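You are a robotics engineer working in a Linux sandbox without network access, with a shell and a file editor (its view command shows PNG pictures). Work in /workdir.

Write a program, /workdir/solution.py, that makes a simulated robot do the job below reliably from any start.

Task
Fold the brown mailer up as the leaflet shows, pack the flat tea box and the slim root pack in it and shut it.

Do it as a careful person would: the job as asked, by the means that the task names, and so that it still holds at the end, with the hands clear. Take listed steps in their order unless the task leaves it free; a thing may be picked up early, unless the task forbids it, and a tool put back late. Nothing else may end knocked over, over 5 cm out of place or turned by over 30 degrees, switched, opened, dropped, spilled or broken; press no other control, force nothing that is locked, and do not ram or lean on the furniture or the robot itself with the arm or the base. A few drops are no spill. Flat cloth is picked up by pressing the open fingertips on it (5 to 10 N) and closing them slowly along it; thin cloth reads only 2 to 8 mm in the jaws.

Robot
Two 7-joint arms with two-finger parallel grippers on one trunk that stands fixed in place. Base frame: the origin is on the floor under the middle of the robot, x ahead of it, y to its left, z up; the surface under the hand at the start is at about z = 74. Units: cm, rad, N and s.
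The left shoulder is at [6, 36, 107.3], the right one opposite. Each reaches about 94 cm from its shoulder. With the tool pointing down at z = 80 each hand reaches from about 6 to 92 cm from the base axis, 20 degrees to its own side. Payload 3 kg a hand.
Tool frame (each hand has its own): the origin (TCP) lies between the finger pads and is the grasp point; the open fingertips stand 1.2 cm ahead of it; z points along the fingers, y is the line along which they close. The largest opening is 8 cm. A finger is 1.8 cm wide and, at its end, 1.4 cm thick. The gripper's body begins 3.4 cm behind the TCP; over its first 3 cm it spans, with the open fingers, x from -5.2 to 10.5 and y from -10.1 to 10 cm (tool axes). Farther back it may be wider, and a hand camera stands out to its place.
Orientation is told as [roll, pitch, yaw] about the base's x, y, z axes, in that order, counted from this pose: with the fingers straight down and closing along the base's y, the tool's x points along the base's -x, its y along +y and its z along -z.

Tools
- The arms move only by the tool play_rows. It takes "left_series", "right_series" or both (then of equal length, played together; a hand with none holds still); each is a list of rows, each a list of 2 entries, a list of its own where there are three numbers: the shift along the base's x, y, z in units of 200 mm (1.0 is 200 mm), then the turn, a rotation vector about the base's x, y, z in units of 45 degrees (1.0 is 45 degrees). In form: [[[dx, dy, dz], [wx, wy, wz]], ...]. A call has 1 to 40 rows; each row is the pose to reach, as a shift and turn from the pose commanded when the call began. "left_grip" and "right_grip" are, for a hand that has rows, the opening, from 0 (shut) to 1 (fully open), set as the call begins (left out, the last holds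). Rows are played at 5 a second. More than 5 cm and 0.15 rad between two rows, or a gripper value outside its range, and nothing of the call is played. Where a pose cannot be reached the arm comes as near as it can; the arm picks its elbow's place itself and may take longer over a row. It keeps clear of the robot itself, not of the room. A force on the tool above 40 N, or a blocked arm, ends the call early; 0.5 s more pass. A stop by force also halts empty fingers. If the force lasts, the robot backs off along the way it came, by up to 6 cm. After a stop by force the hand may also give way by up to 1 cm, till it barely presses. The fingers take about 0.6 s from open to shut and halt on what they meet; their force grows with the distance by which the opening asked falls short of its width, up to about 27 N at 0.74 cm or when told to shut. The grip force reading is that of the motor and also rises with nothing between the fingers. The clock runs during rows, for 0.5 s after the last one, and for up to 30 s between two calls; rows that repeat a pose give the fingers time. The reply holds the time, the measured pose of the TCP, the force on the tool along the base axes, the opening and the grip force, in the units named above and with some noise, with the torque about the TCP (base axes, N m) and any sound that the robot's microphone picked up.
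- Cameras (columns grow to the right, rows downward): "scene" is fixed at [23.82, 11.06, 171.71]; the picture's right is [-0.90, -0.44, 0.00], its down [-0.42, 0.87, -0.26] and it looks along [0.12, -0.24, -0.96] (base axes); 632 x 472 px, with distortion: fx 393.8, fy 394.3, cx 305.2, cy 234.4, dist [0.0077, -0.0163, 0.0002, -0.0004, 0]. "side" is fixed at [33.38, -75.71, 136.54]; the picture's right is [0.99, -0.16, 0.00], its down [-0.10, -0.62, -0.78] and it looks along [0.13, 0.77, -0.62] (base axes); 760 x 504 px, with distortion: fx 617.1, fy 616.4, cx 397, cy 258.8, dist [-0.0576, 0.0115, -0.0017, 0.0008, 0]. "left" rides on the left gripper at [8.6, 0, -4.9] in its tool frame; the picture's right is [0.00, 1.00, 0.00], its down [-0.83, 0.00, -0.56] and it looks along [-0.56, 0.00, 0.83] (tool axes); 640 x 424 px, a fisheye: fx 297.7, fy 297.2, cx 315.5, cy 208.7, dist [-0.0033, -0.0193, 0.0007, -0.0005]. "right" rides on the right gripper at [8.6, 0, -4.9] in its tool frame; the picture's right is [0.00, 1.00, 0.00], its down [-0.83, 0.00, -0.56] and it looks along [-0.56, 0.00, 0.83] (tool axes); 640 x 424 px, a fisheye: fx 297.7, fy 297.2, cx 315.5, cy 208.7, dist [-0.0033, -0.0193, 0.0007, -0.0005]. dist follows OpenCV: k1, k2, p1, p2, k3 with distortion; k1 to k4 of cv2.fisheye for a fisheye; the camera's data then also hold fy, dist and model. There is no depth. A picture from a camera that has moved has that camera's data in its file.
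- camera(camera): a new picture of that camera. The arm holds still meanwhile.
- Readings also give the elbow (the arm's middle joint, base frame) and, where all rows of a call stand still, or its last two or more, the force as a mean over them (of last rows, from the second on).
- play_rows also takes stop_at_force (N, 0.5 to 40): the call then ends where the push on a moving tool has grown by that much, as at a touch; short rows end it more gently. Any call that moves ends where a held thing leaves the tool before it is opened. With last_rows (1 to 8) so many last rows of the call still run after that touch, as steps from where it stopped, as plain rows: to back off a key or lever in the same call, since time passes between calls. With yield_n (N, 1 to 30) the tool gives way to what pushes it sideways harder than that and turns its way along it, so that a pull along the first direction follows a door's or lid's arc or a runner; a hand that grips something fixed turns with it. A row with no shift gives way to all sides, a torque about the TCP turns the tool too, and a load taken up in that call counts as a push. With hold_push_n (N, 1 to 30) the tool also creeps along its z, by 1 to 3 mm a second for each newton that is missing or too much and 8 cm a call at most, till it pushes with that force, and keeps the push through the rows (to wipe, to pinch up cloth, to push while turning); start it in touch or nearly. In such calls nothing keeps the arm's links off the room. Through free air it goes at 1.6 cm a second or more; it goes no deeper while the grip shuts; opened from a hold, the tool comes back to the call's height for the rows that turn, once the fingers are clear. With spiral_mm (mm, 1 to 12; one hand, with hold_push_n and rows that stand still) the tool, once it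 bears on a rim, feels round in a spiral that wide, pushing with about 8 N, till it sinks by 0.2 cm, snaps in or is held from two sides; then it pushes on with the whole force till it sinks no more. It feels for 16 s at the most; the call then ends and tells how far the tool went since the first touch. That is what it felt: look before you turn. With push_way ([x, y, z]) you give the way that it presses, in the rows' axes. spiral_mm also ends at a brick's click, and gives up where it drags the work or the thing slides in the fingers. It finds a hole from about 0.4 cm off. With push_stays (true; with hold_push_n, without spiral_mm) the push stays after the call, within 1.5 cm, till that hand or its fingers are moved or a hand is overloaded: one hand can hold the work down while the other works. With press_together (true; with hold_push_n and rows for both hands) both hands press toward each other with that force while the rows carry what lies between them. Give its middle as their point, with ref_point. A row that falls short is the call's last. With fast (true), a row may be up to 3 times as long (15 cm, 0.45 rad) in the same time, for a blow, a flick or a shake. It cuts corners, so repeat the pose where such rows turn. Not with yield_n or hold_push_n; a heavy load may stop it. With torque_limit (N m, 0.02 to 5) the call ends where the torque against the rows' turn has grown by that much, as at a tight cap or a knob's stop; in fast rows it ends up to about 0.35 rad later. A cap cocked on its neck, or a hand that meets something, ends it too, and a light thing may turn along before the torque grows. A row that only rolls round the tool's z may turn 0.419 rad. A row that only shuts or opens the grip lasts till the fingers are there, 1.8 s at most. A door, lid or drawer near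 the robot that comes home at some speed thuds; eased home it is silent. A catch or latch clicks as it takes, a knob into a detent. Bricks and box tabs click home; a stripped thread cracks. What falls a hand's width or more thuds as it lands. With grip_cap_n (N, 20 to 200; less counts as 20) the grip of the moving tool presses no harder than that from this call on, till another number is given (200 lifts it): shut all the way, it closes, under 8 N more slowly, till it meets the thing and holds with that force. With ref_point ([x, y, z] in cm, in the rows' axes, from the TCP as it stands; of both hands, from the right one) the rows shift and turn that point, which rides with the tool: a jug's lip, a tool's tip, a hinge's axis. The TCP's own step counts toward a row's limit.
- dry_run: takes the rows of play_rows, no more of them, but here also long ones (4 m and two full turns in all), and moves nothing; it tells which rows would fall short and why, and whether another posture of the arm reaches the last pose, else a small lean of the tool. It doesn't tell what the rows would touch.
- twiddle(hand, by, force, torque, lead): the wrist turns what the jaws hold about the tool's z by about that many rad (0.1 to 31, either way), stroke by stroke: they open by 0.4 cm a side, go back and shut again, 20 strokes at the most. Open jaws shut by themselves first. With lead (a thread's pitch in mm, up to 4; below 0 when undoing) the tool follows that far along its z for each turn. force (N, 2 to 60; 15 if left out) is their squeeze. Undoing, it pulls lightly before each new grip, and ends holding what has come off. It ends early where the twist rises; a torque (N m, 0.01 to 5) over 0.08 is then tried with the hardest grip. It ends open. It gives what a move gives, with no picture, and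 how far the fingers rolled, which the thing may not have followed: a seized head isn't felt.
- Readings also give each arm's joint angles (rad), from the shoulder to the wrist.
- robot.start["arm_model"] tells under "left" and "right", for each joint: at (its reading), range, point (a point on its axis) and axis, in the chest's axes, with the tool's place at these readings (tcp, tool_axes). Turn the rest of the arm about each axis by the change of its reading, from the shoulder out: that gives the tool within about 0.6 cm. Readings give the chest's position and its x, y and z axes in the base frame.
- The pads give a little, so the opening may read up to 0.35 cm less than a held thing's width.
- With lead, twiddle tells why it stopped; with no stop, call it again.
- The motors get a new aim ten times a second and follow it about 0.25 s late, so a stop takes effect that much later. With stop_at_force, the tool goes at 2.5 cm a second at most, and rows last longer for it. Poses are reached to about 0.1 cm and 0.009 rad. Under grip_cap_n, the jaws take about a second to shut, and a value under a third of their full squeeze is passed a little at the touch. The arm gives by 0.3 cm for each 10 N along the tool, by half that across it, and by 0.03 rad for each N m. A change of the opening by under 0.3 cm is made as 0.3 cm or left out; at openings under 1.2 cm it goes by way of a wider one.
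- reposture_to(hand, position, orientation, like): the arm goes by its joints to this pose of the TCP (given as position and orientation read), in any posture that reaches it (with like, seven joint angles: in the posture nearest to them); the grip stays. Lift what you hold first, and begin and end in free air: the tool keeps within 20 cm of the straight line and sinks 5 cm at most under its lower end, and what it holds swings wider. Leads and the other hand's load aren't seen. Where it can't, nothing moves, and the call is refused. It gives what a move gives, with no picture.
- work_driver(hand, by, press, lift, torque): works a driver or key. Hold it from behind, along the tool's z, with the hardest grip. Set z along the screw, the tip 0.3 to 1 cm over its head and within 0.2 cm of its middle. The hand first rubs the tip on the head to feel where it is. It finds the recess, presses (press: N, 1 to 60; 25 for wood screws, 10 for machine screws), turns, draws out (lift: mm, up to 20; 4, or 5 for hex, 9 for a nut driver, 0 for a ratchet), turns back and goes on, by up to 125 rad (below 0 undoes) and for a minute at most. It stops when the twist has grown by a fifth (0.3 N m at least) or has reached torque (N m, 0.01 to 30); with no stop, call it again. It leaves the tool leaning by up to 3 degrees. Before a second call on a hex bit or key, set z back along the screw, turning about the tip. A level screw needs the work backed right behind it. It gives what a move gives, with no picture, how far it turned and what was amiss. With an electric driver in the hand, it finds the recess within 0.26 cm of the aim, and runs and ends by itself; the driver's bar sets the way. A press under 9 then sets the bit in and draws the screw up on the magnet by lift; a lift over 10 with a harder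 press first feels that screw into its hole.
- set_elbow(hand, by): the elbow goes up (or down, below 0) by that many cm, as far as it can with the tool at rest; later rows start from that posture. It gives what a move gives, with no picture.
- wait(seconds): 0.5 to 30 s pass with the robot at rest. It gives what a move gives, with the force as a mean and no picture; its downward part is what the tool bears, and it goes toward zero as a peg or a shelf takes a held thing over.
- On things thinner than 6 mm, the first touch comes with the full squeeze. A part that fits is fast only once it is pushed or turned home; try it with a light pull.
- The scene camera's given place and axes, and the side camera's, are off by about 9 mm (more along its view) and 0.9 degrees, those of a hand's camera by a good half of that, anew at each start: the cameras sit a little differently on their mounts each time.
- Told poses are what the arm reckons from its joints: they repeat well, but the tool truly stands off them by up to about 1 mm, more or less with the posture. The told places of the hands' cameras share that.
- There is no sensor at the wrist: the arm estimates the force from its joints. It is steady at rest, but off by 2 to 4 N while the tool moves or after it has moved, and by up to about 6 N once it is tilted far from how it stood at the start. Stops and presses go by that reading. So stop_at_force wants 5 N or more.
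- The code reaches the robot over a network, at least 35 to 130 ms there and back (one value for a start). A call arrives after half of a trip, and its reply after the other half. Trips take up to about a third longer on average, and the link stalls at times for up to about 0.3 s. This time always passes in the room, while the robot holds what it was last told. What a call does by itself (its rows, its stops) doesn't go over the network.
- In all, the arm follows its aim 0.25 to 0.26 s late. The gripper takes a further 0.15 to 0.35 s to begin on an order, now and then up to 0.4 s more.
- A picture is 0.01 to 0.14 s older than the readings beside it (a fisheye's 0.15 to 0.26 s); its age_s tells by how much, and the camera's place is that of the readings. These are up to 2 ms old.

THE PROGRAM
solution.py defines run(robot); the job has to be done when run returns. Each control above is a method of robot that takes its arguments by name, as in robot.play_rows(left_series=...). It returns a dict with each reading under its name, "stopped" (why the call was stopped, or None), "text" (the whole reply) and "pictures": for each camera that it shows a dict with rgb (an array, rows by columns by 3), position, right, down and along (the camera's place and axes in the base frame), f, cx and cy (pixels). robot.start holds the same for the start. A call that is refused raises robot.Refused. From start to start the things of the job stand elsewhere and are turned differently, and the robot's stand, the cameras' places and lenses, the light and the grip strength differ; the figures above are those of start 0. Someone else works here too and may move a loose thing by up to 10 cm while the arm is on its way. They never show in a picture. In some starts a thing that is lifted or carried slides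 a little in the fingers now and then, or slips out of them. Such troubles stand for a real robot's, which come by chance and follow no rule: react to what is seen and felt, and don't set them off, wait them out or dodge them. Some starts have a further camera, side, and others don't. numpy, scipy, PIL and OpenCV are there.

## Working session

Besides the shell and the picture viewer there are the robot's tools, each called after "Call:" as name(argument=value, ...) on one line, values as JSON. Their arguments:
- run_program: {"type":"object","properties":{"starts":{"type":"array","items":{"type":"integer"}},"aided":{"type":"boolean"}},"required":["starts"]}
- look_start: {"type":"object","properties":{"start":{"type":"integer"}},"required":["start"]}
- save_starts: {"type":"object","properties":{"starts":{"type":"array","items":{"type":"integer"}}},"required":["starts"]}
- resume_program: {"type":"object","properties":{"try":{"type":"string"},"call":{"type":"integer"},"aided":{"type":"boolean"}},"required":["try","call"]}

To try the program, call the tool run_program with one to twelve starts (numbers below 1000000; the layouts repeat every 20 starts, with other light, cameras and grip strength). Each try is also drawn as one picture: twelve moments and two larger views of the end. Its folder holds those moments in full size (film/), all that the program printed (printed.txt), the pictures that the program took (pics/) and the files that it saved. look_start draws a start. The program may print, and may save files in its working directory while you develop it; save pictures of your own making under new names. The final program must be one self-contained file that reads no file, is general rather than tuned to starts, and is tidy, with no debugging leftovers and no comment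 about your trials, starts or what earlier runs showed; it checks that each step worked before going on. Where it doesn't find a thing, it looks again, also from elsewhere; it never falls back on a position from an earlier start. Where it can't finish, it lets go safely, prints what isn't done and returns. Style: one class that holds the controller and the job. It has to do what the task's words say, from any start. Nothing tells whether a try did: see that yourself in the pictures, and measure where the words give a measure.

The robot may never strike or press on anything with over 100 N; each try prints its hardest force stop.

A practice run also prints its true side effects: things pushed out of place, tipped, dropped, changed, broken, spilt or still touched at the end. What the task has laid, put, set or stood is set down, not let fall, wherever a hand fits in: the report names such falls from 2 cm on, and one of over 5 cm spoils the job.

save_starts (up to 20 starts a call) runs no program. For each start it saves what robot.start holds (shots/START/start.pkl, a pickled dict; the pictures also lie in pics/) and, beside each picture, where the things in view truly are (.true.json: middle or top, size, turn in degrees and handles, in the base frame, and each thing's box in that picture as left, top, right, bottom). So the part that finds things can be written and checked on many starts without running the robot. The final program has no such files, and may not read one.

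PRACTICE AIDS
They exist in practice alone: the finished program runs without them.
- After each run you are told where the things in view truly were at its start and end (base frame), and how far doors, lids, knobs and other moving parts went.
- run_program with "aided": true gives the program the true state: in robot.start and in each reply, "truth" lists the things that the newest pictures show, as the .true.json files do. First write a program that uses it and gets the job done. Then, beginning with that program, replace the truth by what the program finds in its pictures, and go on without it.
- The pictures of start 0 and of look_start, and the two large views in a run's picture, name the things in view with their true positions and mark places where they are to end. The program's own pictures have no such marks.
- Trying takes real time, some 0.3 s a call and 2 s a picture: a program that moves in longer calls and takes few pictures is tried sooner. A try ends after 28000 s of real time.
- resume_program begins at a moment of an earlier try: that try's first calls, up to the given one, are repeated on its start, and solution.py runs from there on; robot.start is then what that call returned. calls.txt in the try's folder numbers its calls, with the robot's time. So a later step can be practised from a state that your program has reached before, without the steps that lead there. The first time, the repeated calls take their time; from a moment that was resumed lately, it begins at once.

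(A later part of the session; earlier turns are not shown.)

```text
truly, at the start (base frame, cm): brown mailer middle [49.5, 6.9, 74.1], turned -18.0 degrees; flat tea box middle [47.6, -12.0, 74.8], turned -146.0 degrees; brown mailer inside top [49.7, 7.3, 74.3], turned -18.0 degrees; slim root pack middle [39.8, 36.9, 74.8], turned 113.0 degrees; brown mailer front wall middle [47.2, -0.2, 74.1], turned to 0.0 degrees (shut 90.0, open 0.0); brown mailer right front ear middle [56.2, -3.1, 74.1], turned to -0.0 degrees (shut 90.0, open 0.0); brown mailer left front ear middle [38.2, 2.9, 74.1], turned to -0.0 degrees (shut 90.0, open 0.0); brown mailer right outer wall middle [59.7, 3.5, 74.1], turned to -0.0 degrees (shut 90.0, open 0.0); brown mailer right wall top middle [62.7, 2.5, 74.1], turned to -0.0 degrees (shut 90.0, open 0.0); brown mailer left outer wall middle [39.4, 10.3, 74.1], turned to -0.0 degrees (shut 90.0, open 0.0); brown mailer right inner wall middle [65.7, 1.5, 74.1], turned to -0.0 degrees (shut 90.0, open 0.0); brown mailer back wall middle [51.9, 14.0, 74.1], turned to -0.0 degrees (shut 90.0, open 0.0); brown mailer left wall top middle [36.4, 11.3, 74.1], turned to -0.0 degrees (shut 90.0, open 0.0); brown mailer right back ear middle [60.9, 10.8, 74.1], turned to 0.0 degrees (shut 90.0, open 0.0); brown mailer left lid wing middle [45.9, 23.7, 74.1], turned to 0.0 degrees (shut 90.0, open 0.0); brown mailer left inner wall middle [33.4, 12.2, 74.1], turned to -0.0 degrees (shut 90.0, open 0.0)
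truly, at the end (base frame, cm): brown mailer middle [45.3, 11.1, 74.1], turned -86.0 degrees; flat tea box middle [45.3, 11.1, 75.1], turned -87.0 degrees; brown mailer inside top [45.7, 11.2, 74.3], turned -86.0 degrees; slim root pack middle [45.6, 11.2, 76.8], turned 95.0 degrees; basket middle [50.1, -49.8, 76.5], turned -85.0 degrees; brown mailer left wall top middle [44.7, 18.6, 79.9], turned to 89.9 degrees (shut 90.0, open 0.0); muslin middle [61.8, -27.7, 75.8], its own corners [[71.1, -28.2, 74.5], [66.5, -22.0, 74.1], [53.3, -22.0, 74.1], [59.5, -37.7, 74.1]], 23% lying open; brown mailer left outer wall middle [44.7, 19.0, 77.0], turned to 89.5 degrees (shut 90.0, open 0.0); brown mailer left back ear middle [47.3, 18.8, 76.8], turned to 89.4 degrees (shut 90.0, open 0.0); brown mailer left lid wing middle [44.9, 17.7, 77.6], turned to 93.4 degrees (shut 90.0, open 0.0); brown mailer left inner wall middle [44.7, 18.2, 77.1], turned to 89.4 degrees (shut 90.0, open 0.0); brown mailer left front ear middle [42.0, 18.4, 76.9], turned to 89.4 degrees (shut 90.0, open 0.0); steel platter middle [67.5, -48.3, 75.2], turned -85.0 degrees; brown mailer lid middle [45.3, 11.1, 79.6], turned to 91.5 degrees (shut 90.0, open 0.0); brown mailer back wall middle [49.9, 11.5, 77.0], turned to 91.3 degrees (shut 90.0, open 0.0); brown mailer tuck flap middle [40.9, 10.8, 76.9], turned to 88.0 degrees (shut 90.0, open 0.0)
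truly, parts that move: brown mailer front wall turns from 90 (shut) to 0 (open) degrees: 0 at the start, 0 to 138.3 on the way, 89.1 at the end; brown mailer right front ear turns from 90 (shut) to 0 (open) degrees: -0 at the start, -7.4 to 153.4 on the way, 89.4 at the end; brown mailer left front ear turns from 90 (shut) to 0 (open) degrees: -0 at the start, -7.4 to 153.5 on the way, 89.4 at the end; brown mailer right outer wall turns from 90 (shut) to 0 (open) degrees: -0 at the start, -0 to 90.5 on the way, 89.5 at the end; brown mailer right wall top turns from 90 (shut) to 0 (open) degrees: -0 at the start, -2.9 to 98.9 on the way, 90 at the end; brown mailer left outer wall turns from 90 (shut) to 0 (open) degrees: -0 at the start, -1.5 to 90.4 on the way, 89.5 at the end; brown mailer right inner wall turns from 90 (shut) to 0 (open) degrees: -0 at the start, -0 to 110.7 on the way, 89.2 at the end; brown mailer back wall turns from 90 (shut) to 0 (open) degrees: -0 at the start, -7 to 138.6 on the way, 91.3 at the end
The mailer is folded, packed and shut.

start 40: the program ran to its end; ended at 778 s after 355 calls; force stops 0; side effects: none; picture: runs/088_start40/film.png
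truly, at the start (base frame, cm): brown mailer middle [38.0, -7.6, 74.1], turned -110.0 degrees; flat tea box middle [43.3, -32.7, 74.8], turned -162.0 degrees; brown mailer inside top [38.4, -7.7, 74.3], turned -110.0 degrees; slim root pack middle [40.9, 21.9, 74.8], turned -169.0 degrees; brown mailer left inner wall middle [43.8, 8.4, 74.1], turned to -0.0 degrees (shut 90.0, open 0.0); brown mailer left wall top middle [42.7, 5.5, 74.1], turned to -0.0 degrees (shut 90.0, open 0.0); brown mailer left outer wall middle [41.6, 2.5, 74.1], turned to -0.0 degrees (shut 90.0, open 0.0); brown mailer left back ear middle [48.1, -1.2, 74.1], turned to 0.0 degrees (shut 90.0, open 0.0); brown mailer left lid wing middle [54.9, -4.4, 74.1], turned to 0.0 degrees (shut 90.0, open 0.0); brown mailer left front ear middle [34.3, 3.8, 74.1], turned to -0.0 degrees (shut 90.0, open 0.0); brown mailer right lid wing middle [49.0, -20.9, 74.1], turned to 0.0 degrees (shut 90.0, open 0.0); brown mailer right back ear middle [41.7, -19.0, 74.1], turned to 0.0 degrees (shut 90.0, open 0.0); muslin middle [47.8, -47.4, 75.8], its own corners [[56.9, -49.3, 74.5], [53.3, -42.4, 74.1], [40.3, -40.4, 74.1], [44.0, -56.9, 74.1]], 23% lying open; brown mailer back wall middle [45.1, -10.2, 74.1], turned to -0.0 degrees (shut 90.0, open 0.0); brown mailer tuck flap middle [58.5, -15.0, 74.1], turned to -0.0 degrees (shut 90.0, open 0.0); brown mailer lid middle [52.0, -12.6, 74.1], turned to -0.0 degrees (shut 90.0, open 0.0)
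truly, at the end (base frame, cm): brown mailer middle [44.8, -2.5, 74.1], turned -94.0 degrees; flat tea box middle [45.0, -2.4, 75.1], turned -94.0 degrees; brown mailer inside top [45.2, -2.5, 74.3], turned -94.0 degrees; slim root pack middle [45.2, -2.8, 76.8], turned -92.0 degrees; muslin middle [47.8, -47.4, 75.8], its own corners [[56.9, -49.3, 74.5], [53.3, -42.4, 74.1], [40.3, -40.4, 74.1], [44.0, -56.9, 74.1]], 23% lying open; folded yellow t-shirt middle [49.2, 52.3, 76.9], turned -93.0 degrees; folded yellow t-shirt middle [51.0, 52.7, 74.9], turned -95.0 degrees; brown mailer right wall top middle [44.3, -10.0, 79.9], turned to 90.3 degrees (shut 90.0, open 0.0); brown mailer right outer wall middle [44.3, -10.3, 77.0], turned to 89.5 degrees (shut 90.0, open 0.0); brown mailer right back ear middle [46.9, -10.2, 76.8], turned to 89.4 degrees (shut 90.0, open 0.0); brown mailer right inner wall middle [44.4, -9.6, 77.1], turned to 89.0 degrees (shut 90.0, open 0.0); brown mailer right lid wing middle [44.6, -9.1, 77.6], turned to 92.8 degrees (shut 90.0, open 0.0); steel platter middle [50.3, -68.6, 75.2], turned -94.0 degrees; brown mailer right front ear middle [41.7, -9.8, 76.9], turned to 89.4 degrees (shut 90.0, open 0.0); basket middle [32.9, -67.4, 76.5], turned -94.0 degrees; brown mailer left wall top middle [45.3, 5.0, 79.8], turned to 94.7 degrees (shut 90.0, open 0.0)
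truly, parts that move: brown mailer left inner wall turns from 90 (shut) to 0 (open) degrees: -0 at the start, -0 to 109.5 on the way, 84.5 at the end; brown mailer left wall top turns from 90 (shut) to 0 (open) degrees: -0 at the start, -3.3 to 99.2 on the way, 94.7 at the end; brown mailer left outer wall turns from 90 (shut) to 0 (open) degrees: -0 at the start, -0 to 90.4 on the way, 89.5 at the end; brown mailer left back ear turns from 90 (shut) to 0 (open) degrees: 0 at the start, -11 to 153.6 on the way, 89.4 at the end; brown mailer left lid wing turns from 90 (shut) to 0 (open) degrees: 0 at the start, -1.2 to 161.1 on the way, 92.2 at the end; brown mailer left front ear turns from 90 (shut) to 0 (open) degrees: -0 at the start, -7.7 to 156.3 on the way, 89.4 at the end; brown mailer right lid wing turns from 90 (shut) to 0 (open) degrees: 0 at the start, 0 to 161.1 on the way, 92.8 at the end; brown mailer right back ear turns from 90 (shut) to 0 (open) degrees: 0 at the start, -11 to 138.1 on the way, 89.4 at the end
The mailer is folded, packed and shut.
```

```bash
cd /workdir && ls && ls runs | tail -15 && wc -l src/*.py
```

```text
dev
mk.py
mk.sh
pics
runs
shots
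solution.py
src
src_082
src_086
src_087
src_088
src_ctx5
src_ctx7
src_ctx8
src_ctx9
start0
v
087_start34
087_start35
087_start36
087_start38
087_start39
088_start40
088_start43
088_start44
088_start46
088_start47
088_start49
088_start52
088_start53
088_start54
088_start55
   88 src/a_head.py
  172 src/b_motion.py
  284 src/c_vision.py
  616 src/d_job.py
   69 src/e_top.py
 1229 total
```

```bash
cd /workdir && cat src/a_head.py src/b_motion.py
```

```text
"""Folds a die-cut mailer with two arms, packs two flat things in it and shuts it.

Lengths are in cm and angles in degrees; poses are 4x4 matrices. The mailer's own frame lies on
the table under the middle of its floor: x to the right wall, y to the lid, z up.
"""
import re
from contextlib import suppress
from functools import partial
from itertools import product

import cv2
import numpy as np
from scipy.spatial.transform import Rotation

SIDES = {"left": -1, "right": 1}
OTHER = {"left": "right", "right": "left"}
CAMERAS = "scene", "left", "right"
HEIGHT = 74.0  # of the table
TIP = 1.22  # from the TCP to the fingertips
AJAR = 0.15  # the opening at which the fingers are shut without squeezing
CELL = 0.25  # of the maps of the table
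GRID = np.dstack(np.meshgrid(np.arange(10, 90, CELL), np.arange(-60, 60, CELL), HEIGHT))
GOODS = {"tea box": (10.0, 5.0), "root pack": (12.0, 4.6)}
THICK = 1.7  # of either of the goods
PLACE = {"x": 3, "y": 3, "yaw": 8}  # how far the mailer's place is doubted when it is measured
DOWN = np.diag([-1.0, 1, -1, 1])
ELBOW_OUT = [-1.84, 1.16, 1.92, 2.5, -1.05, 1.44, -0.7]  # the posture that keeps the arms apart
CARD_TINT = np.array([0.35, -0.15], np.float32)  # log(R/G), log(B/G) of the card against the table


def shift(x=0.0, y=0.0, z=0.0):
    pose = np.eye(4)
    pose[:3, 3] = x, y, z
    return pose


def turn(x=0.0, y=0.0, z=0.0):
    """The turn by this rotation vector."""
    pose = np.eye(4)
    pose[:3, :3] = cv2.Rodrigues(np.radians([x, y, z]))[0]
    return pose


def apply(pose, points):
    return np.asarray(points) @ pose[:3, :3].T + pose[:3, 3]


def unit(angle):
    return np.array([np.cos(np.radians(angle)), np.sin(np.radians(angle))])


def wrap(angle, period=360):
    return (angle + period / 2) % period - period / 2


def mirrored(*half):
    return list(half) + [(-x, y) for x, y in half[::-1]]


def die_cut():
    """Each panel's parent, its crease on the parent and its outline (along, away from the crease)."""
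    ear = [(-0.3, 0), (-0.3, 4.0), (-0.7, 4.3), (-4.0, 4.3), (-5.45, 1.9), (-5.45, 0)]
    wing = [(-0.1, 0), (-0.5, 1.3), (-1.8, 3.0), (-4.0, 4.8), (-6.5, 4.8), (-8.35, 0)]
    panels = {
        "floor": (None, shift(0, -4.66, 0.15), mirrored((7.84, 0), (7.84, 9.32))),
        "front": ("floor", np.diag([1.0, -1, 1, 1]), mirrored((7.48, 0), (7.48, 5.68), (1.05, 5.68), (0.55, 4.8))),
        "back": ("floor", shift(y=9.32), mirrored((7.48, 0), (7.48, 5.68))),
        "lid": ("back", shift(y=5.68), mirrored((6.7, 0), (6.7, 8.97))),
        "tuck": ("lid", shift(y=8.97), mirrored((6.3, 0), (6.3, 3.0), (5.7, 4.3), (4.4, 5.0))),
    }
    for side, sign in SIDES.items():
        for name, parent, root, outline in (
                ("front ear", "front", shift(7.48), ear),
                ("back ear", "back", shift(7.48), ear),
                ("wing", "lid", shift(6.7), wing),
                ("outer", "floor", shift(7.84, 4.66), mirrored((4.8, 0), (4.8, 5.69)))):
            panels[f"{side} {name}"] = parent, np.diag([sign, 1.0, 1, 1]) @ root @ turn(z=-90), outline
        panels[f"{side} top"] = f"{side} outer", shift(y=5.69), mirrored((4.4, 0), (4.4, 0.69))
        panels[f"{side} inner"] = f"{side} top", shift(y=0.69), mirrored((4.4, 0), (4.1, 5.58))
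    return panels


PANELS = die_cut()


class MailerPacker:
    """Drives the arms, keeps a model of the mailer fitted to the pictures and does the job step by step."""

    def __init__(self, robot):
        self.robot = robot
        self.reading = robot.start
        self.aim = {hand: self.pose(hand) for hand in SIDES}
        self.clicked = False
        self.table_tint = {}
        self.faces = {}
        self.rim = {name: self.cut_up(outline) for name, (_, _, outline) in PANELS.items()}
        mounts = [(camera, i) for camera in CAMERAS for i in range(6)]
        self.state = dict.fromkeys(["tipped", *PANELS, *mounts], 0.0) | {"x": 45.0, "y": 0.0, "yaw": -90.0}
        self.near, self.far = "right", "left"
        self.bench = None
        self.room = None

    # ---------------------------------------------------------------- moving

    def pose(self, hand):
        """The measured pose of a hand's tool."""
        vector = Rotation.from_euler("xyz", self.reading[f"{hand}_orientation"]).as_rotvec(degrees=True)
        return shift(*self.reading[f"{hand}_position"]) @ turn(*vector) @ DOWN

    def width(self, hand):
        return self.reading[f"{hand}_width"]

    def force(self, hand):
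        return np.linalg.norm(self.reading[f"{hand}_contact_force"])

    @property
    def box(self):
        """The pose of the mailer's frame."""
        return shift(self.state["x"], self.state["y"], HEIGHT) @ turn(z=self.state["yaw"])

    @box.setter
    def box(self, pose):
        self.state.update(x=pose[0, 3], y=pose[1, 3], yaw=np.degrees(np.arctan2(pose[1, 0], pose[0, 0])))

    def at(self, hand, point, camera, ahead=0.0, lean=0.0, nod=0.0, tool=(0, 0, 0), frame=None):
        """The pose that puts a point of the tool on a point of the mailer, mirrored for the left hand.

        The hand's camera stands out toward the bearing `camera` (0 is outward, 90 toward the lid);
        the hand then leans toward its camera by `nod`, outward by `lean` and to the front by `ahead`.
        """
        sign = SIDES[hand]
        local = shift(*point) @ turn(x=ahead) @ turn(y=lean) @ turn(z=camera + 180) @ DOWN
        local = local @ turn(y=-nod) @ shift(*-np.array(tool))
        return (self.box if frame is None else frame) @ np.diag([sign, 1, 1, 1]) @ local @ np.diag([1, sign, 1, 1])

    @staticmethod
    def split(hand, pose):
        """A pose as place, lean and yaw, the yaw within the one turn that the wrist has."""
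        axis = np.cross([0, 0, -1], pose[:3, 2])
        size = np.linalg.norm(axis)
        lean = axis / max(size, 1e-9) * np.degrees(np.arctan2(size, -pose[2, 2]))
        upright = turn(*-lean) @ pose @ DOWN
        middle = np.degrees(np.arctan2(pose[1, 3] + 36 * SIDES[hand], pose[0, 3] - 6)) + 45 * SIDES[hand]
        yaw = middle + wrap(np.degrees(np.arctan2(upright[1, 0], upright[0, 0])) - middle)
        return np.array([*pose[:3, 3], *lean[:2], yaw])

    def rows(self, paths, step):
        """Cuts the hands' paths into rows of equal count, none longer than a step."""
        rows = {hand: [self.aim[hand]] for hand in paths}
        for index in range(max(map(len, paths.values()))):
            legs, count = {}, 1
            for hand, path in paths.items():
                start = self.split(hand, rows[hand][-1])
                change = self.split(hand, path[min(index, len(path) - 1)]) - start
                legs[hand] = start, change
                count = max(count, np.linalg.norm(change[:3]) / step, (np.hypot(*change[3:5]) + abs(change[5])) / 8.3)
            for hand, (start, change) in legs.items():
                for row in np.linspace(start, start + change, int(np.ceil(count - 1e-6)) + 1)[1:]:
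                    rows[hand].append(shift(*row[:3]) @ turn(*row[3:5]) @ turn(z=row[5]) @ DOWN)
        return {hand: path[1:] for hand, path in rows.items()}

    def series(self, hand, rows):
        """These poses as play_rows takes them."""
        start = self.aim[hand]
        return [[((row[:3, 3] - start[:3, 3]) / 20).tolist(),
                 (Rotation.from_matrix(row[:3, :3] @ start[:3, :3].T).as_rotvec(degrees=True) / 45).tolist()]
                for row in rows]

    def move(self, paths, grips=None, step=3.0, rest=0.0, laden=False, **options):
        """Moves the hands through their poses and rests there; False if a touch that was asked for ended it.

        A slow move goes on after a jolt that has passed, and so does any move that fell a little short.
        """
        paths = {hand: path + path[-1:] * round(5 * rest) for hand, path in self.rows(paths, step).items()}
        options.update({f"{hand}_grip": min(opening, 8) / 8 for hand, opening in (grips or {}).items()})
        upsets = 0
        while any(paths.values()):
            rows = self.rows(paths, max(step, 1))
            self.reading = self.robot.play_rows(
                **{f"{hand}_series": self.series(hand, path[:40]) for hand, path in rows.items()}, **options)
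            text, stopped = self.reading["text"], self.reading["stopped"]
            self.clicked |= "click" in text
            upset = bool(stopped) or "out of reach" in text
            played = max(int(last[1]), 1) if upset and (last := re.search(r"row (\d+)", text)) else 40
            self.aim.update({hand: path[:played][-1] for hand, path in rows.items()})
            short = any(np.abs(self.pose(hand) - self.aim[hand]).max() > 1.5 for hand in rows)
            if upset or short:
                self.aim.update({hand: self.pose(hand) for hand in rows})
                upsets += 1
            if stopped and "stop_at_force" in options:
                return False
            slipped = "left the tool" in text
            if slipped and laden:
                raise RuntimeError("it has slipped out of the fingers")
            if upsets > 2 or not slipped and (short or stopped and (step > 0.3 or laden)):
                raise RuntimeError("an arm was held up")
            paths = {hand: path[played:] or path[-1:] * bool(stopped) for hand, path in rows.items()}
        return True

    def go(self, hand, *path, grip=None, **options):
        """Moves one hand; with no path, only its fingers."""
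        return self.move({hand: path or [self.aim[hand]]}, None if grip is None else {hand: grip}, **options)

    def rise(self, hand, by, **options):
        return self.go(hand, shift(z=by) @ self.aim[hand], **options)

    def back_off(self, hand, by, **options):
        return self.go(hand, self.aim[hand] @ shift(z=-by), **options)

    def settle(self, hand, *path, **options):
        """Moves a free hand and takes its aim anew from where it comes to rest."""
        self.go(hand, *path, rest=0.6, **options)
        self.aim[hand] = self.pose(hand)

    @staticmethod
    def above(pose):
        return shift(z=max(2, HEIGHT + 17 - pose[2, 3])) @ pose

    def approach(self, hand, *path, **options):
        """Brings a free hand down to these poses from above."""
        self.settle(hand, self.above(path[0]), *path, **options)

    def park(self, *hands):
        """Takes free hands to their own sides, open, the cameras looking in."""
        homes = {hand: shift(47, -40 * SIDES[hand], HEIGHT + 27) @ turn(z=80 * SIDES[hand]) @ DOWN for hand in hands}
        away = [hand for hand in hands if np.abs(self.aim[hand] - homes[hand]).max() > 0.5]
        if away:
            with suppress(RuntimeError):
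                self.move({hand: [self.above(self.aim[hand]), homes[hand]] for hand in away}, step=4)
        for hand in hands:
            if np.abs(np.subtract(self.reading[f"{hand}_joint angles"], ELBOW_OUT)).max() <= 0.15:
                continue
            with suppress(self.robot.Refused):
                self.reading = self.robot.reposture_to(hand=hand, position=homes[hand][:3, 3].tolist(),
                                                       orientation=[0, 0, 1.4 * SIDES[hand]], like=ELBOW_OUT)
                self.aim[hand] = self.pose(hand)
        self.move({hand: [homes[hand]] for hand in hands}, dict.fromkeys(hands, 8), rest=0.6)
        self.aim.update({hand: self.pose(hand) for hand in hands})

    def pinch(self, hand):
        """Shuts the fingers and checks that they hold one layer of card."""
        self.go(hand, grip=0, rest=1.0, grip_cap_n=200)
        self.check_pinch(hand)

    def check_pinch(self, *hands):
        if not all(0.12 < self.width(hand) < 0.75 for hand in hands):
            raise RuntimeError("the card is not between the fingers")

    def let_go(self, hand, opening=2.4, by=7):
        self.go(hand, grip=opening, rest=0.8)
        self.back_off(hand, by)

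    def press_down(self, hand, pose):
        """Sets the shut fingers on the card from just above and leaves them pressing on it."""
        self.settle(hand, shift(z=11) @ pose, shift(z=3) @ pose, grip=AJAR)
        self.go(hand, shift(z=0.6) @ pose)
        if self.rise(hand, -2.4, step=0.2, stop_at_force=10):
            raise RuntimeError("there is nothing to hold down")
        self.rise(hand, -0.65, step=0.15)
        self.note(f"press {self.aim[hand][2, 3] - pose[2, 3]:.2f}")
```

```bash
cd /workdir && cat src/c_vision.py
```

```text
    # ---------------------------------------------------------------- seeing

    def look(self, camera):
        return self.digest(camera, self.robot.camera(camera=camera)["pictures"][camera])

    def digest(self, camera, picture):
        """Adds to a picture its camera's pose and maps of where it shows card and bare table."""
        pose = shift(*picture["position"])
        pose[:3, :3] = np.array([picture["right"], picture["down"], picture["along"]]).T
        log = np.log(cv2.GaussianBlur(np.asarray(picture["rgb"], np.float32), (0, 0), 0.9) + 8)
        tint = log[..., ::2] - log[..., 1:2]
        if camera not in self.table_tint:
            counts = np.histogram2d(*tint.reshape(-1, 2).T, bins=200, range=[(-1, 1)] * 2)[0]
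            counts = cv2.GaussianBlur(counts, (0, 0), 2)
            pairs = counts * np.roll(counts, np.rint(-100 * CARD_TINT).astype(int), (0, 1))
            self.table_tint[camera] = np.float32(np.unravel_index(pairs.argmax(), pairs.shape)) / 100 - 0.995
        tint -= self.table_tint[camera]
        tone = tint @ CARD_TINT / (CARD_TINT @ CARD_TINT)
        foreign = (np.linalg.norm(tint - tone[..., None] * CARD_TINT, axis=2) > 0.11) | (tone > 1.6)
        return {**picture, "camera": camera, "pose": pose, "tint": tint,
                "card": np.where(foreign, 0, np.clip(tone, 0, 1)).astype(np.float32),
                "table": (np.linalg.norm(tint, axis=2) < 0.1).astype(np.float32)}

    def eye(self, view, state=None):
        """The true pose of a picture's camera: the told one, corrected for how it sits on its mount."""
        mount = [(state or self.state)[view["camera"], i] for i in range(6)]
        return view["pose"] @ shift(*mount[:3]) @ turn(*mount[3:])

    def project(self, view, points, state=None):
        """The pixels at which a picture shows these points."""
        x, y, z = np.moveaxis(apply(np.linalg.inv(self.eye(view, state)), points), -1, 0)
        k = view.get("dist", [0] * 5)
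        if view.get("model") == "fisheye":
            radius = np.hypot(x, y) + 1e-9
            angle = np.minimum(np.arctan2(radius, z), 1.5)
            gain = angle * np.polyval([*k[3::-1], 1], angle ** 2) / radius
            u, v = x * gain, y * gain
        else:
            x, y = x / z, y / z
            r2 = x * x + y * y
            gain = np.polyval([k[4], k[1], k[0], 1], r2)
            u = x * gain + 2 * k[2] * x * y + k[3] * (r2 + 2 * x * x)
            v = y * gain + 2 * k[3] * x * y + k[2] * (r2 + 2 * y * y)
        return np.stack([view["f"] * u + view["cx"], view.get("fy", view["f"]) * v + view["cy"]], -1)

    @staticmethod
    def sample(image, pixels):
        return cv2.remap(image, np.float32(pixels), None, cv2.INTER_LINEAR)

    def frames(self, state=None):
        """The pose of each panel; a lid that is bent down props the floor up."""
        state = state or self.state
        y, z = unit(np.cumsum([0, state["back"], state["lid"]])) @ [9.32, 5.68, 8.97]
        state = state | {"floor": np.degrees(np.arctan2(-z, y)) if z < 0 else 0.0}
        heel = shift(state["x"], state["y"], HEIGHT) @ turn(z=state["yaw"]) @ shift(y=4.8)
        frames = {None: heel @ turn(x=-state["tipped"]) @ shift(y=-4.8)}
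        for name, (parent, crease, _) in PANELS.items():
            frames[name] = frames[parent] @ crease @ turn(x=state[name])
        return frames

    def rims(self, state=None):
        """For each panel, short pieces of its outline: [piece, face, end, xyz]."""
        frames = self.frames(state)
        return [apply(frames[name], rim) for name, rim in self.rim.items()]

    @staticmethod
    def cut_up(outline):
        """An outline in short pieces, on both faces of the card."""
        corners = np.array(outline, float)
        points = np.concatenate([np.linspace(a, b, int(np.linalg.norm(b - a) / 0.6) + 1, endpoint=False)
                                 for a, b in zip(corners, np.roll(corners, -1, 0))])
        pieces = np.zeros((len(points), 2, 2, 3))
        pieces[..., :2] = np.stack([points, np.roll(points, -1, 0)], 1)[:, None]
        pieces[..., 2] = [[-0.15], [0.15]]
        return pieces

    def silhouette(self, view, state=None):
        """The part of a picture that the mailer's model covers."""
        mask = np.zeros(view["card"].shape, np.float32)
        for rim in self.rims(state):
            for face in self.project(view, rim[:, :, 0], state).swapaxes(0, 1):
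                cv2.fillPoly(mask, [np.rint(face * 8).astype(np.int32, order="C")], 1, shift=3)
        return mask

    def match(self, view, reach):
        """Pairs the model's outline with the nearest borders between card and table in a picture."""
        pixels = self.project(view, np.concatenate(self.rims()))
        along = pixels[:, 0, 1] - pixels[:, 0, 0]
        normal = along[:, ::-1] * [1, -1] / (np.linalg.norm(along, axis=1, keepdims=True) + 1e-9)
        piece, normal = np.tile(np.arange(len(normal)), 2), np.concatenate([normal, -normal])
        face = np.einsum("pfc,pc->pf", pixels.mean(2)[piece], normal).argmax(1)
        middle = pixels.mean(2)[piece, face]
        free = self.sample(self.silhouette(view), middle[:, None] + normal[:, None] * [[2], [4], [6]]).max(1) < 0.3
        piece, face, middle, normal = piece[free], face[free], middle[free], normal[free]
        steps = np.arange(-reach - 3, reach + 5)
        lines = middle[:, None] + normal[:, None] * steps[:, None]
        card, table = self.sample(view["card"], lines), self.sample(view["table"], lines)
        here, after = card[:, 3:-4], card[:, 4:-3]
        border = (here >= 0.5) & (after < 0.5) & (card[:, 1:-6] > 0.6) & (table[:, 7:] > 0.5)
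        offsets = np.where(border, steps[3:-4] + (here - 0.5) / np.maximum(here - after, 1e-6), np.inf)
        offset = offsets[np.arange(len(offsets)), np.abs(offsets).argmin(1)]
        found = np.isfinite(offset)
        return piece[found], face[found], normal[found], ((middle * normal).sum(1) + offset)[found]

    def fit(self, views, doubts, reaches=(14, 9, 5, 3, 3)):
        """Fits the doubted entries of the state to the pictures."""
        names, spread = list(doubts), np.array(list(doubts.values()), float)
        prior = np.array([self.state[name] for name in names])

        def errors(state):
            points = np.concatenate(self.rims(state)).mean(2)
            return np.concatenate([(self.project(view, points[piece, face], state) * normal).sum(1) - target
                                   for view, (piece, face, normal, target) in zip(views, matches)])

        for reach in reaches:
            matches = [self.match(view, reach) for view in views]
            values, error = np.array([self.state[name] for name in names]), errors(self.state)
            slope = np.stack([errors({**self.state, name: value + 0.01}) - error
                              for name, value in zip(names, values)], 1) / 0.01
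            step = np.zeros(len(names))
            for _ in range(5):
                weighted = slope.T / (1 + ((error + slope @ step) / (reach / 3)) ** 2) ** 2 / 4
                step = -np.linalg.solve(weighted @ slope + np.diag(spread ** -2),
                                        weighted @ error + (values - prior) / spread ** 2)
            self.state.update(zip(names, values + step))

    def ground(self, view, layer, height=0.0):
        """A layer of a picture as a map of the table."""
        return self.sample(view[layer], self.project(view, GRID + [0, 0, height]))

    def search(self, view):
        """Puts the mailer's model where it covers the most card and the least table."""
        evidence = np.float32(self.ground(view, "card") > 0.6) - self.ground(view, "table")
        evidence = cv2.resize(evidence, None, fx=0.5, fy=0.5, interpolation=cv2.INTER_AREA)
        evidence = cv2.copyMakeBorder(evidence, 70, 70, 70, 70, cv2.BORDER_CONSTANT)
        eye, best = self.eye(view)[:3, 3], []
        for yaw in self.state["yaw"] + np.arange(-180, 180, 4):
            shadow = np.zeros((141, 141), np.float32)
            for rim in self.rims({**self.state, "yaw": yaw}):
                rays = rim[:, 0, 0] - eye
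                spots = (eye + rays * (HEIGHT - eye[2]) / rays[:, 2:])[:, :2] - [self.state["x"], self.state["y"]]
                cv2.fillPoly(shadow, [np.rint(spots / (2 * CELL) + 70).astype(np.int32, order="C")], 1)
            _, score, _, (column, row) = cv2.minMaxLoc(cv2.matchTemplate(evidence, shadow, cv2.TM_CCORR))
            best.append((score - shadow.sum() / 4, *GRID[2 * row, 2 * column, :2], yaw))
        self.state.update(zip(("x", "y", "yaw"), max(best)[1:]))

    def find_edge(self, bare):
        """The frame of the table's near edge on a map of bare table: x along it, y onto the table."""
        bare = cv2.morphologyEx(np.uint8(bare), cv2.MORPH_OPEN, np.ones((5, 5), np.uint8))
        rows = np.flatnonzero(bare.any(1))
        points = GRID[rows, bare[rows].argmax(1), :2] - [CELL / 2, 0]
        lines = [np.polyfit(points[[a, b], 1], points[[a, b], 0], 1)
                 for a in range(0, len(points), 12) for b in range(a + 60, len(points), 12)]
        near = max((np.abs(np.polyval(line, points[:, 1]) - points[:, 0]) < 0.4 for line in lines), key=np.sum)
        slope, x = np.polyfit(points[near, 1], points[near, 0], 1)
        return shift(x, 0, HEIGHT) @ turn(z=-90 - np.degrees(np.arctan(slope)))

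    def cover(self, views):
        """How much card and how much bare table the pictures show under the mailer's model."""
        return np.sum([[(self.silhouette(view) * (view[layer] > 0.6)).sum() for layer in ("card", "table")]
                       for view in views], 0)

    def in_sight(self, views, miss=0.08):
        """Whether the pictures show the mailer where its model is."""
        card, table = self.cover(views)
        return table < miss * (card - 500)

    def measure(self, views, folds):
        """Measures the mailer's place and shape, whether or not it has been moved, tipped or given these folds."""
        doubts = PLACE | dict.fromkeys(["front", "back", "lid", "tuck", *folds], 10)
        before, fits = self.state | {"tipped": 0.0}, []
        for lost_in in (None, *views):
            for shape, tipped in product((folds, {}), ({}, {"tipped": 38}) if lost_in else [{}]):
                self.state = before | shape | tipped
                if lost_in:
                    self.search(lost_in)
                self.fit(views, doubts | dict.fromkeys(tipped, 5))
                fits.append((self.cover(views) @ [1, -1], self.state))
            self.state = max(fits, key=lambda fit: fit[0])[1]
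            if self.in_sight(views, 0.025):
                break
        self.note(f"measured {len(fits)} {np.divide(*self.cover(views)[::-1]):.3f} " + " ".join(f"{self.state[fold]:.0f}" for fold in [*doubts, "tipped"][3:]))
        if not self.in_sight(views):
            self.state = before
            raise RuntimeError("the mailer is not to be seen")

    def look_around(self):
        """Pictures of the table, each from somewhere else."""
        self.park(*SIDES)
        yield from map(self.look, CAMERAS)
        for hand, sign in SIDES.items():
            for y, yaw in ((56, 80), (24, 80), (30, -30)):
                self.settle(hand, shift(50, -y * sign, HEIGHT + 30) @ turn(z=yaw * sign) @ DOWN, step=4)
                view = self.look(hand)
                self.park(hand)
                yield view

    def overview(self, folds=None):
        """With both hands out of the way, measures the mailer and the room round it."""
        self.park(*SIDES)
        views = [self.look(camera) for camera in CAMERAS]
        try:
            self.measure(views, folds or {})
        except RuntimeError:
            views = list(self.look_around())
            self.measure(views, folds or {})
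        self.map_room(views)

    def map_room(self, views):
        """Maps how far each spot on the table is from anything other than the mailer."""
        overhead = {**views[0], "table": cv2.dilate(self.silhouette(views[0]), np.ones((9, 9)))}
        clear = np.max([self.ground(view, "table") for view in (overhead, *views)], 0) > 0.5
        clear |= apply(np.linalg.inv(self.bench), GRID)[..., 1] < 1
        clear = cv2.morphologyEx(np.uint8(clear), cv2.MORPH_CLOSE, np.ones((5, 5)))
        outside, inside = (cv2.distanceTransform(area, cv2.DIST_L2, 3) for area in (clear, 1 - clear))
        self.room = CELL * (outside - inside)

    def clearest(self, way, sideways, inward, margin=4.0, extra=()):
        """Shifts a way of the mailer along and onto the table, within these bounds, to keep clear of things."""
        points = np.concatenate(self.rims())[::2, 0, 0]
        points = np.array([*apply(np.linalg.inv(self.box), points[points[:, 2] < HEIGHT + 2.5]), *extra])

        def cost(offset):
            spots = np.array([apply(box, points) for box in way(shift(*offset))])
            room = self.sample(self.room, (spots - GRID[0, 0])[..., :2] / CELL)
            cramped = 0.02 * offset @ offset + 2 * min(0, offset[0]) ** 2
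            crowding = np.maximum(0, margin - room) ** 3
            return (crowding.sum(1) + 10 * crowding.max(1)).mean() + cramped

        offsets = (self.bench[:3, :2] @ [x, y] for x in range(-sideways, sideways + 1) for y in inward)
        return way(shift(*min(offsets, key=cost)))

    def best_spot(self, view, name, near):
        """Score, place and yaw of the free-lying patch in a picture that is most like a thing in size.

        It has to lie near the given pose, or else be orange, the root pack with a white label across its middle.
        """
        view["clear"] = np.maximum(view["table"], cv2.dilate(self.silhouette(view), np.ones((5, 5))))
        covered = 1 - np.maximum(*(self.ground(view, "clear", height) for height in (0, THICK)))
        covered[apply(np.linalg.inv(self.bench), GRID)[..., 1] < 0.5] = 0.25
        orange = self.ground(view, "tint", THICK) @ [1, -1]
        cells = np.dstack(np.meshgrid(*[np.arange(-32, 33) * CELL] * 2))
        found = []
        for yaw in range(0, 180, 3):
            offsets = np.abs(cells @ turn(z=yaw)[:2, :2])
            outside = (offsets - np.array(GOODS[name]) / 2).max(2)
            body, ring = np.clip(0.8 - outside / CELL, 0, 1), np.clip(2 - np.abs(outside - 0.7) / CELL, 0, 1)
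            scores = cv2.filter2D(covered, -1, body / body.sum() - ring / ring.sum())
            if near is None:
                middle, flanks = (cv2.filter2D(orange, -1, part / part.sum())
                                  for part in (body * (np.abs(offsets[..., 0] - x) < 1) for x in (0, 3)))
                scores *= (flanks > 0.25) & ((middle < 0.56 * flanks) == (name == "root pack"))
            else:
                scores *= np.linalg.norm(GRID - near[:3, 3], axis=2) < 5
            found.append((scores.max(), *GRID.reshape(-1, 3)[scores.argmax(), :2], yaw))
        return max(found)

    def find_good(self, view, name, near=None):
        """The pose of a thing's top, if a picture shows it lying free."""
        spots = {kind: self.best_spot(view, kind, near) for kind in (GOODS if near is None else [name])}
        score, x, y, yaw = spots[name]
        self.note(f"{name} {score:.2f} {x} {y} {yaw}")
        mistaken = any(other[0] > score and np.hypot(other[1] - x, other[2] - y) < 3 for other in spots.values())
        sure = score > (0.74 if near is None else 0.65) and not mistaken
        return shift(x, y, HEIGHT + THICK) @ turn(z=yaw) if sure else None

    def patch(self, view, name, pose, margin=0.0):
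        """The colours that a picture shows on a thing's top in this pose, at five pixels to the cm."""
        half = np.rint(5 * (np.array(GOODS[name]) / 2 - [0.6, 0.3] + margin))
        cells = np.dstack(np.meshgrid(*[np.arange(-side, side + 1) / 5 for side in half], 0))
        return cv2.GaussianBlur(self.sample(view["tint"], self.project(view, apply(pose, cells))), (0, 0), 1)

    def track(self, views, name, poses, reach=2):
        """The pose within reach of one of these in which the pictures show a thing's known top, if any."""
        found, redness = [], self.faces[name][..., 0]  # which glare changes least
        for pose in poses:
            scores = [cv2.matchTemplate(self.patch(view, name, pose, reach)[..., 0], redness, cv2.TM_CCOEFF_NORMED)
                      for view in views]
            _, score, _, spot = cv2.minMaxLoc(np.mean(scores, 0))
            found.append((score, pose @ shift(*np.array(spot) / 5 - reach)))
        score, pose = max(found, key=lambda match: match[0])
        self.note(f"track {score:.2f} {(np.linalg.inv(poses[0] if len(poses) < 2 else self.box) @ pose)[:3, 3]}")
        return pose if score > 0.45 else None
```

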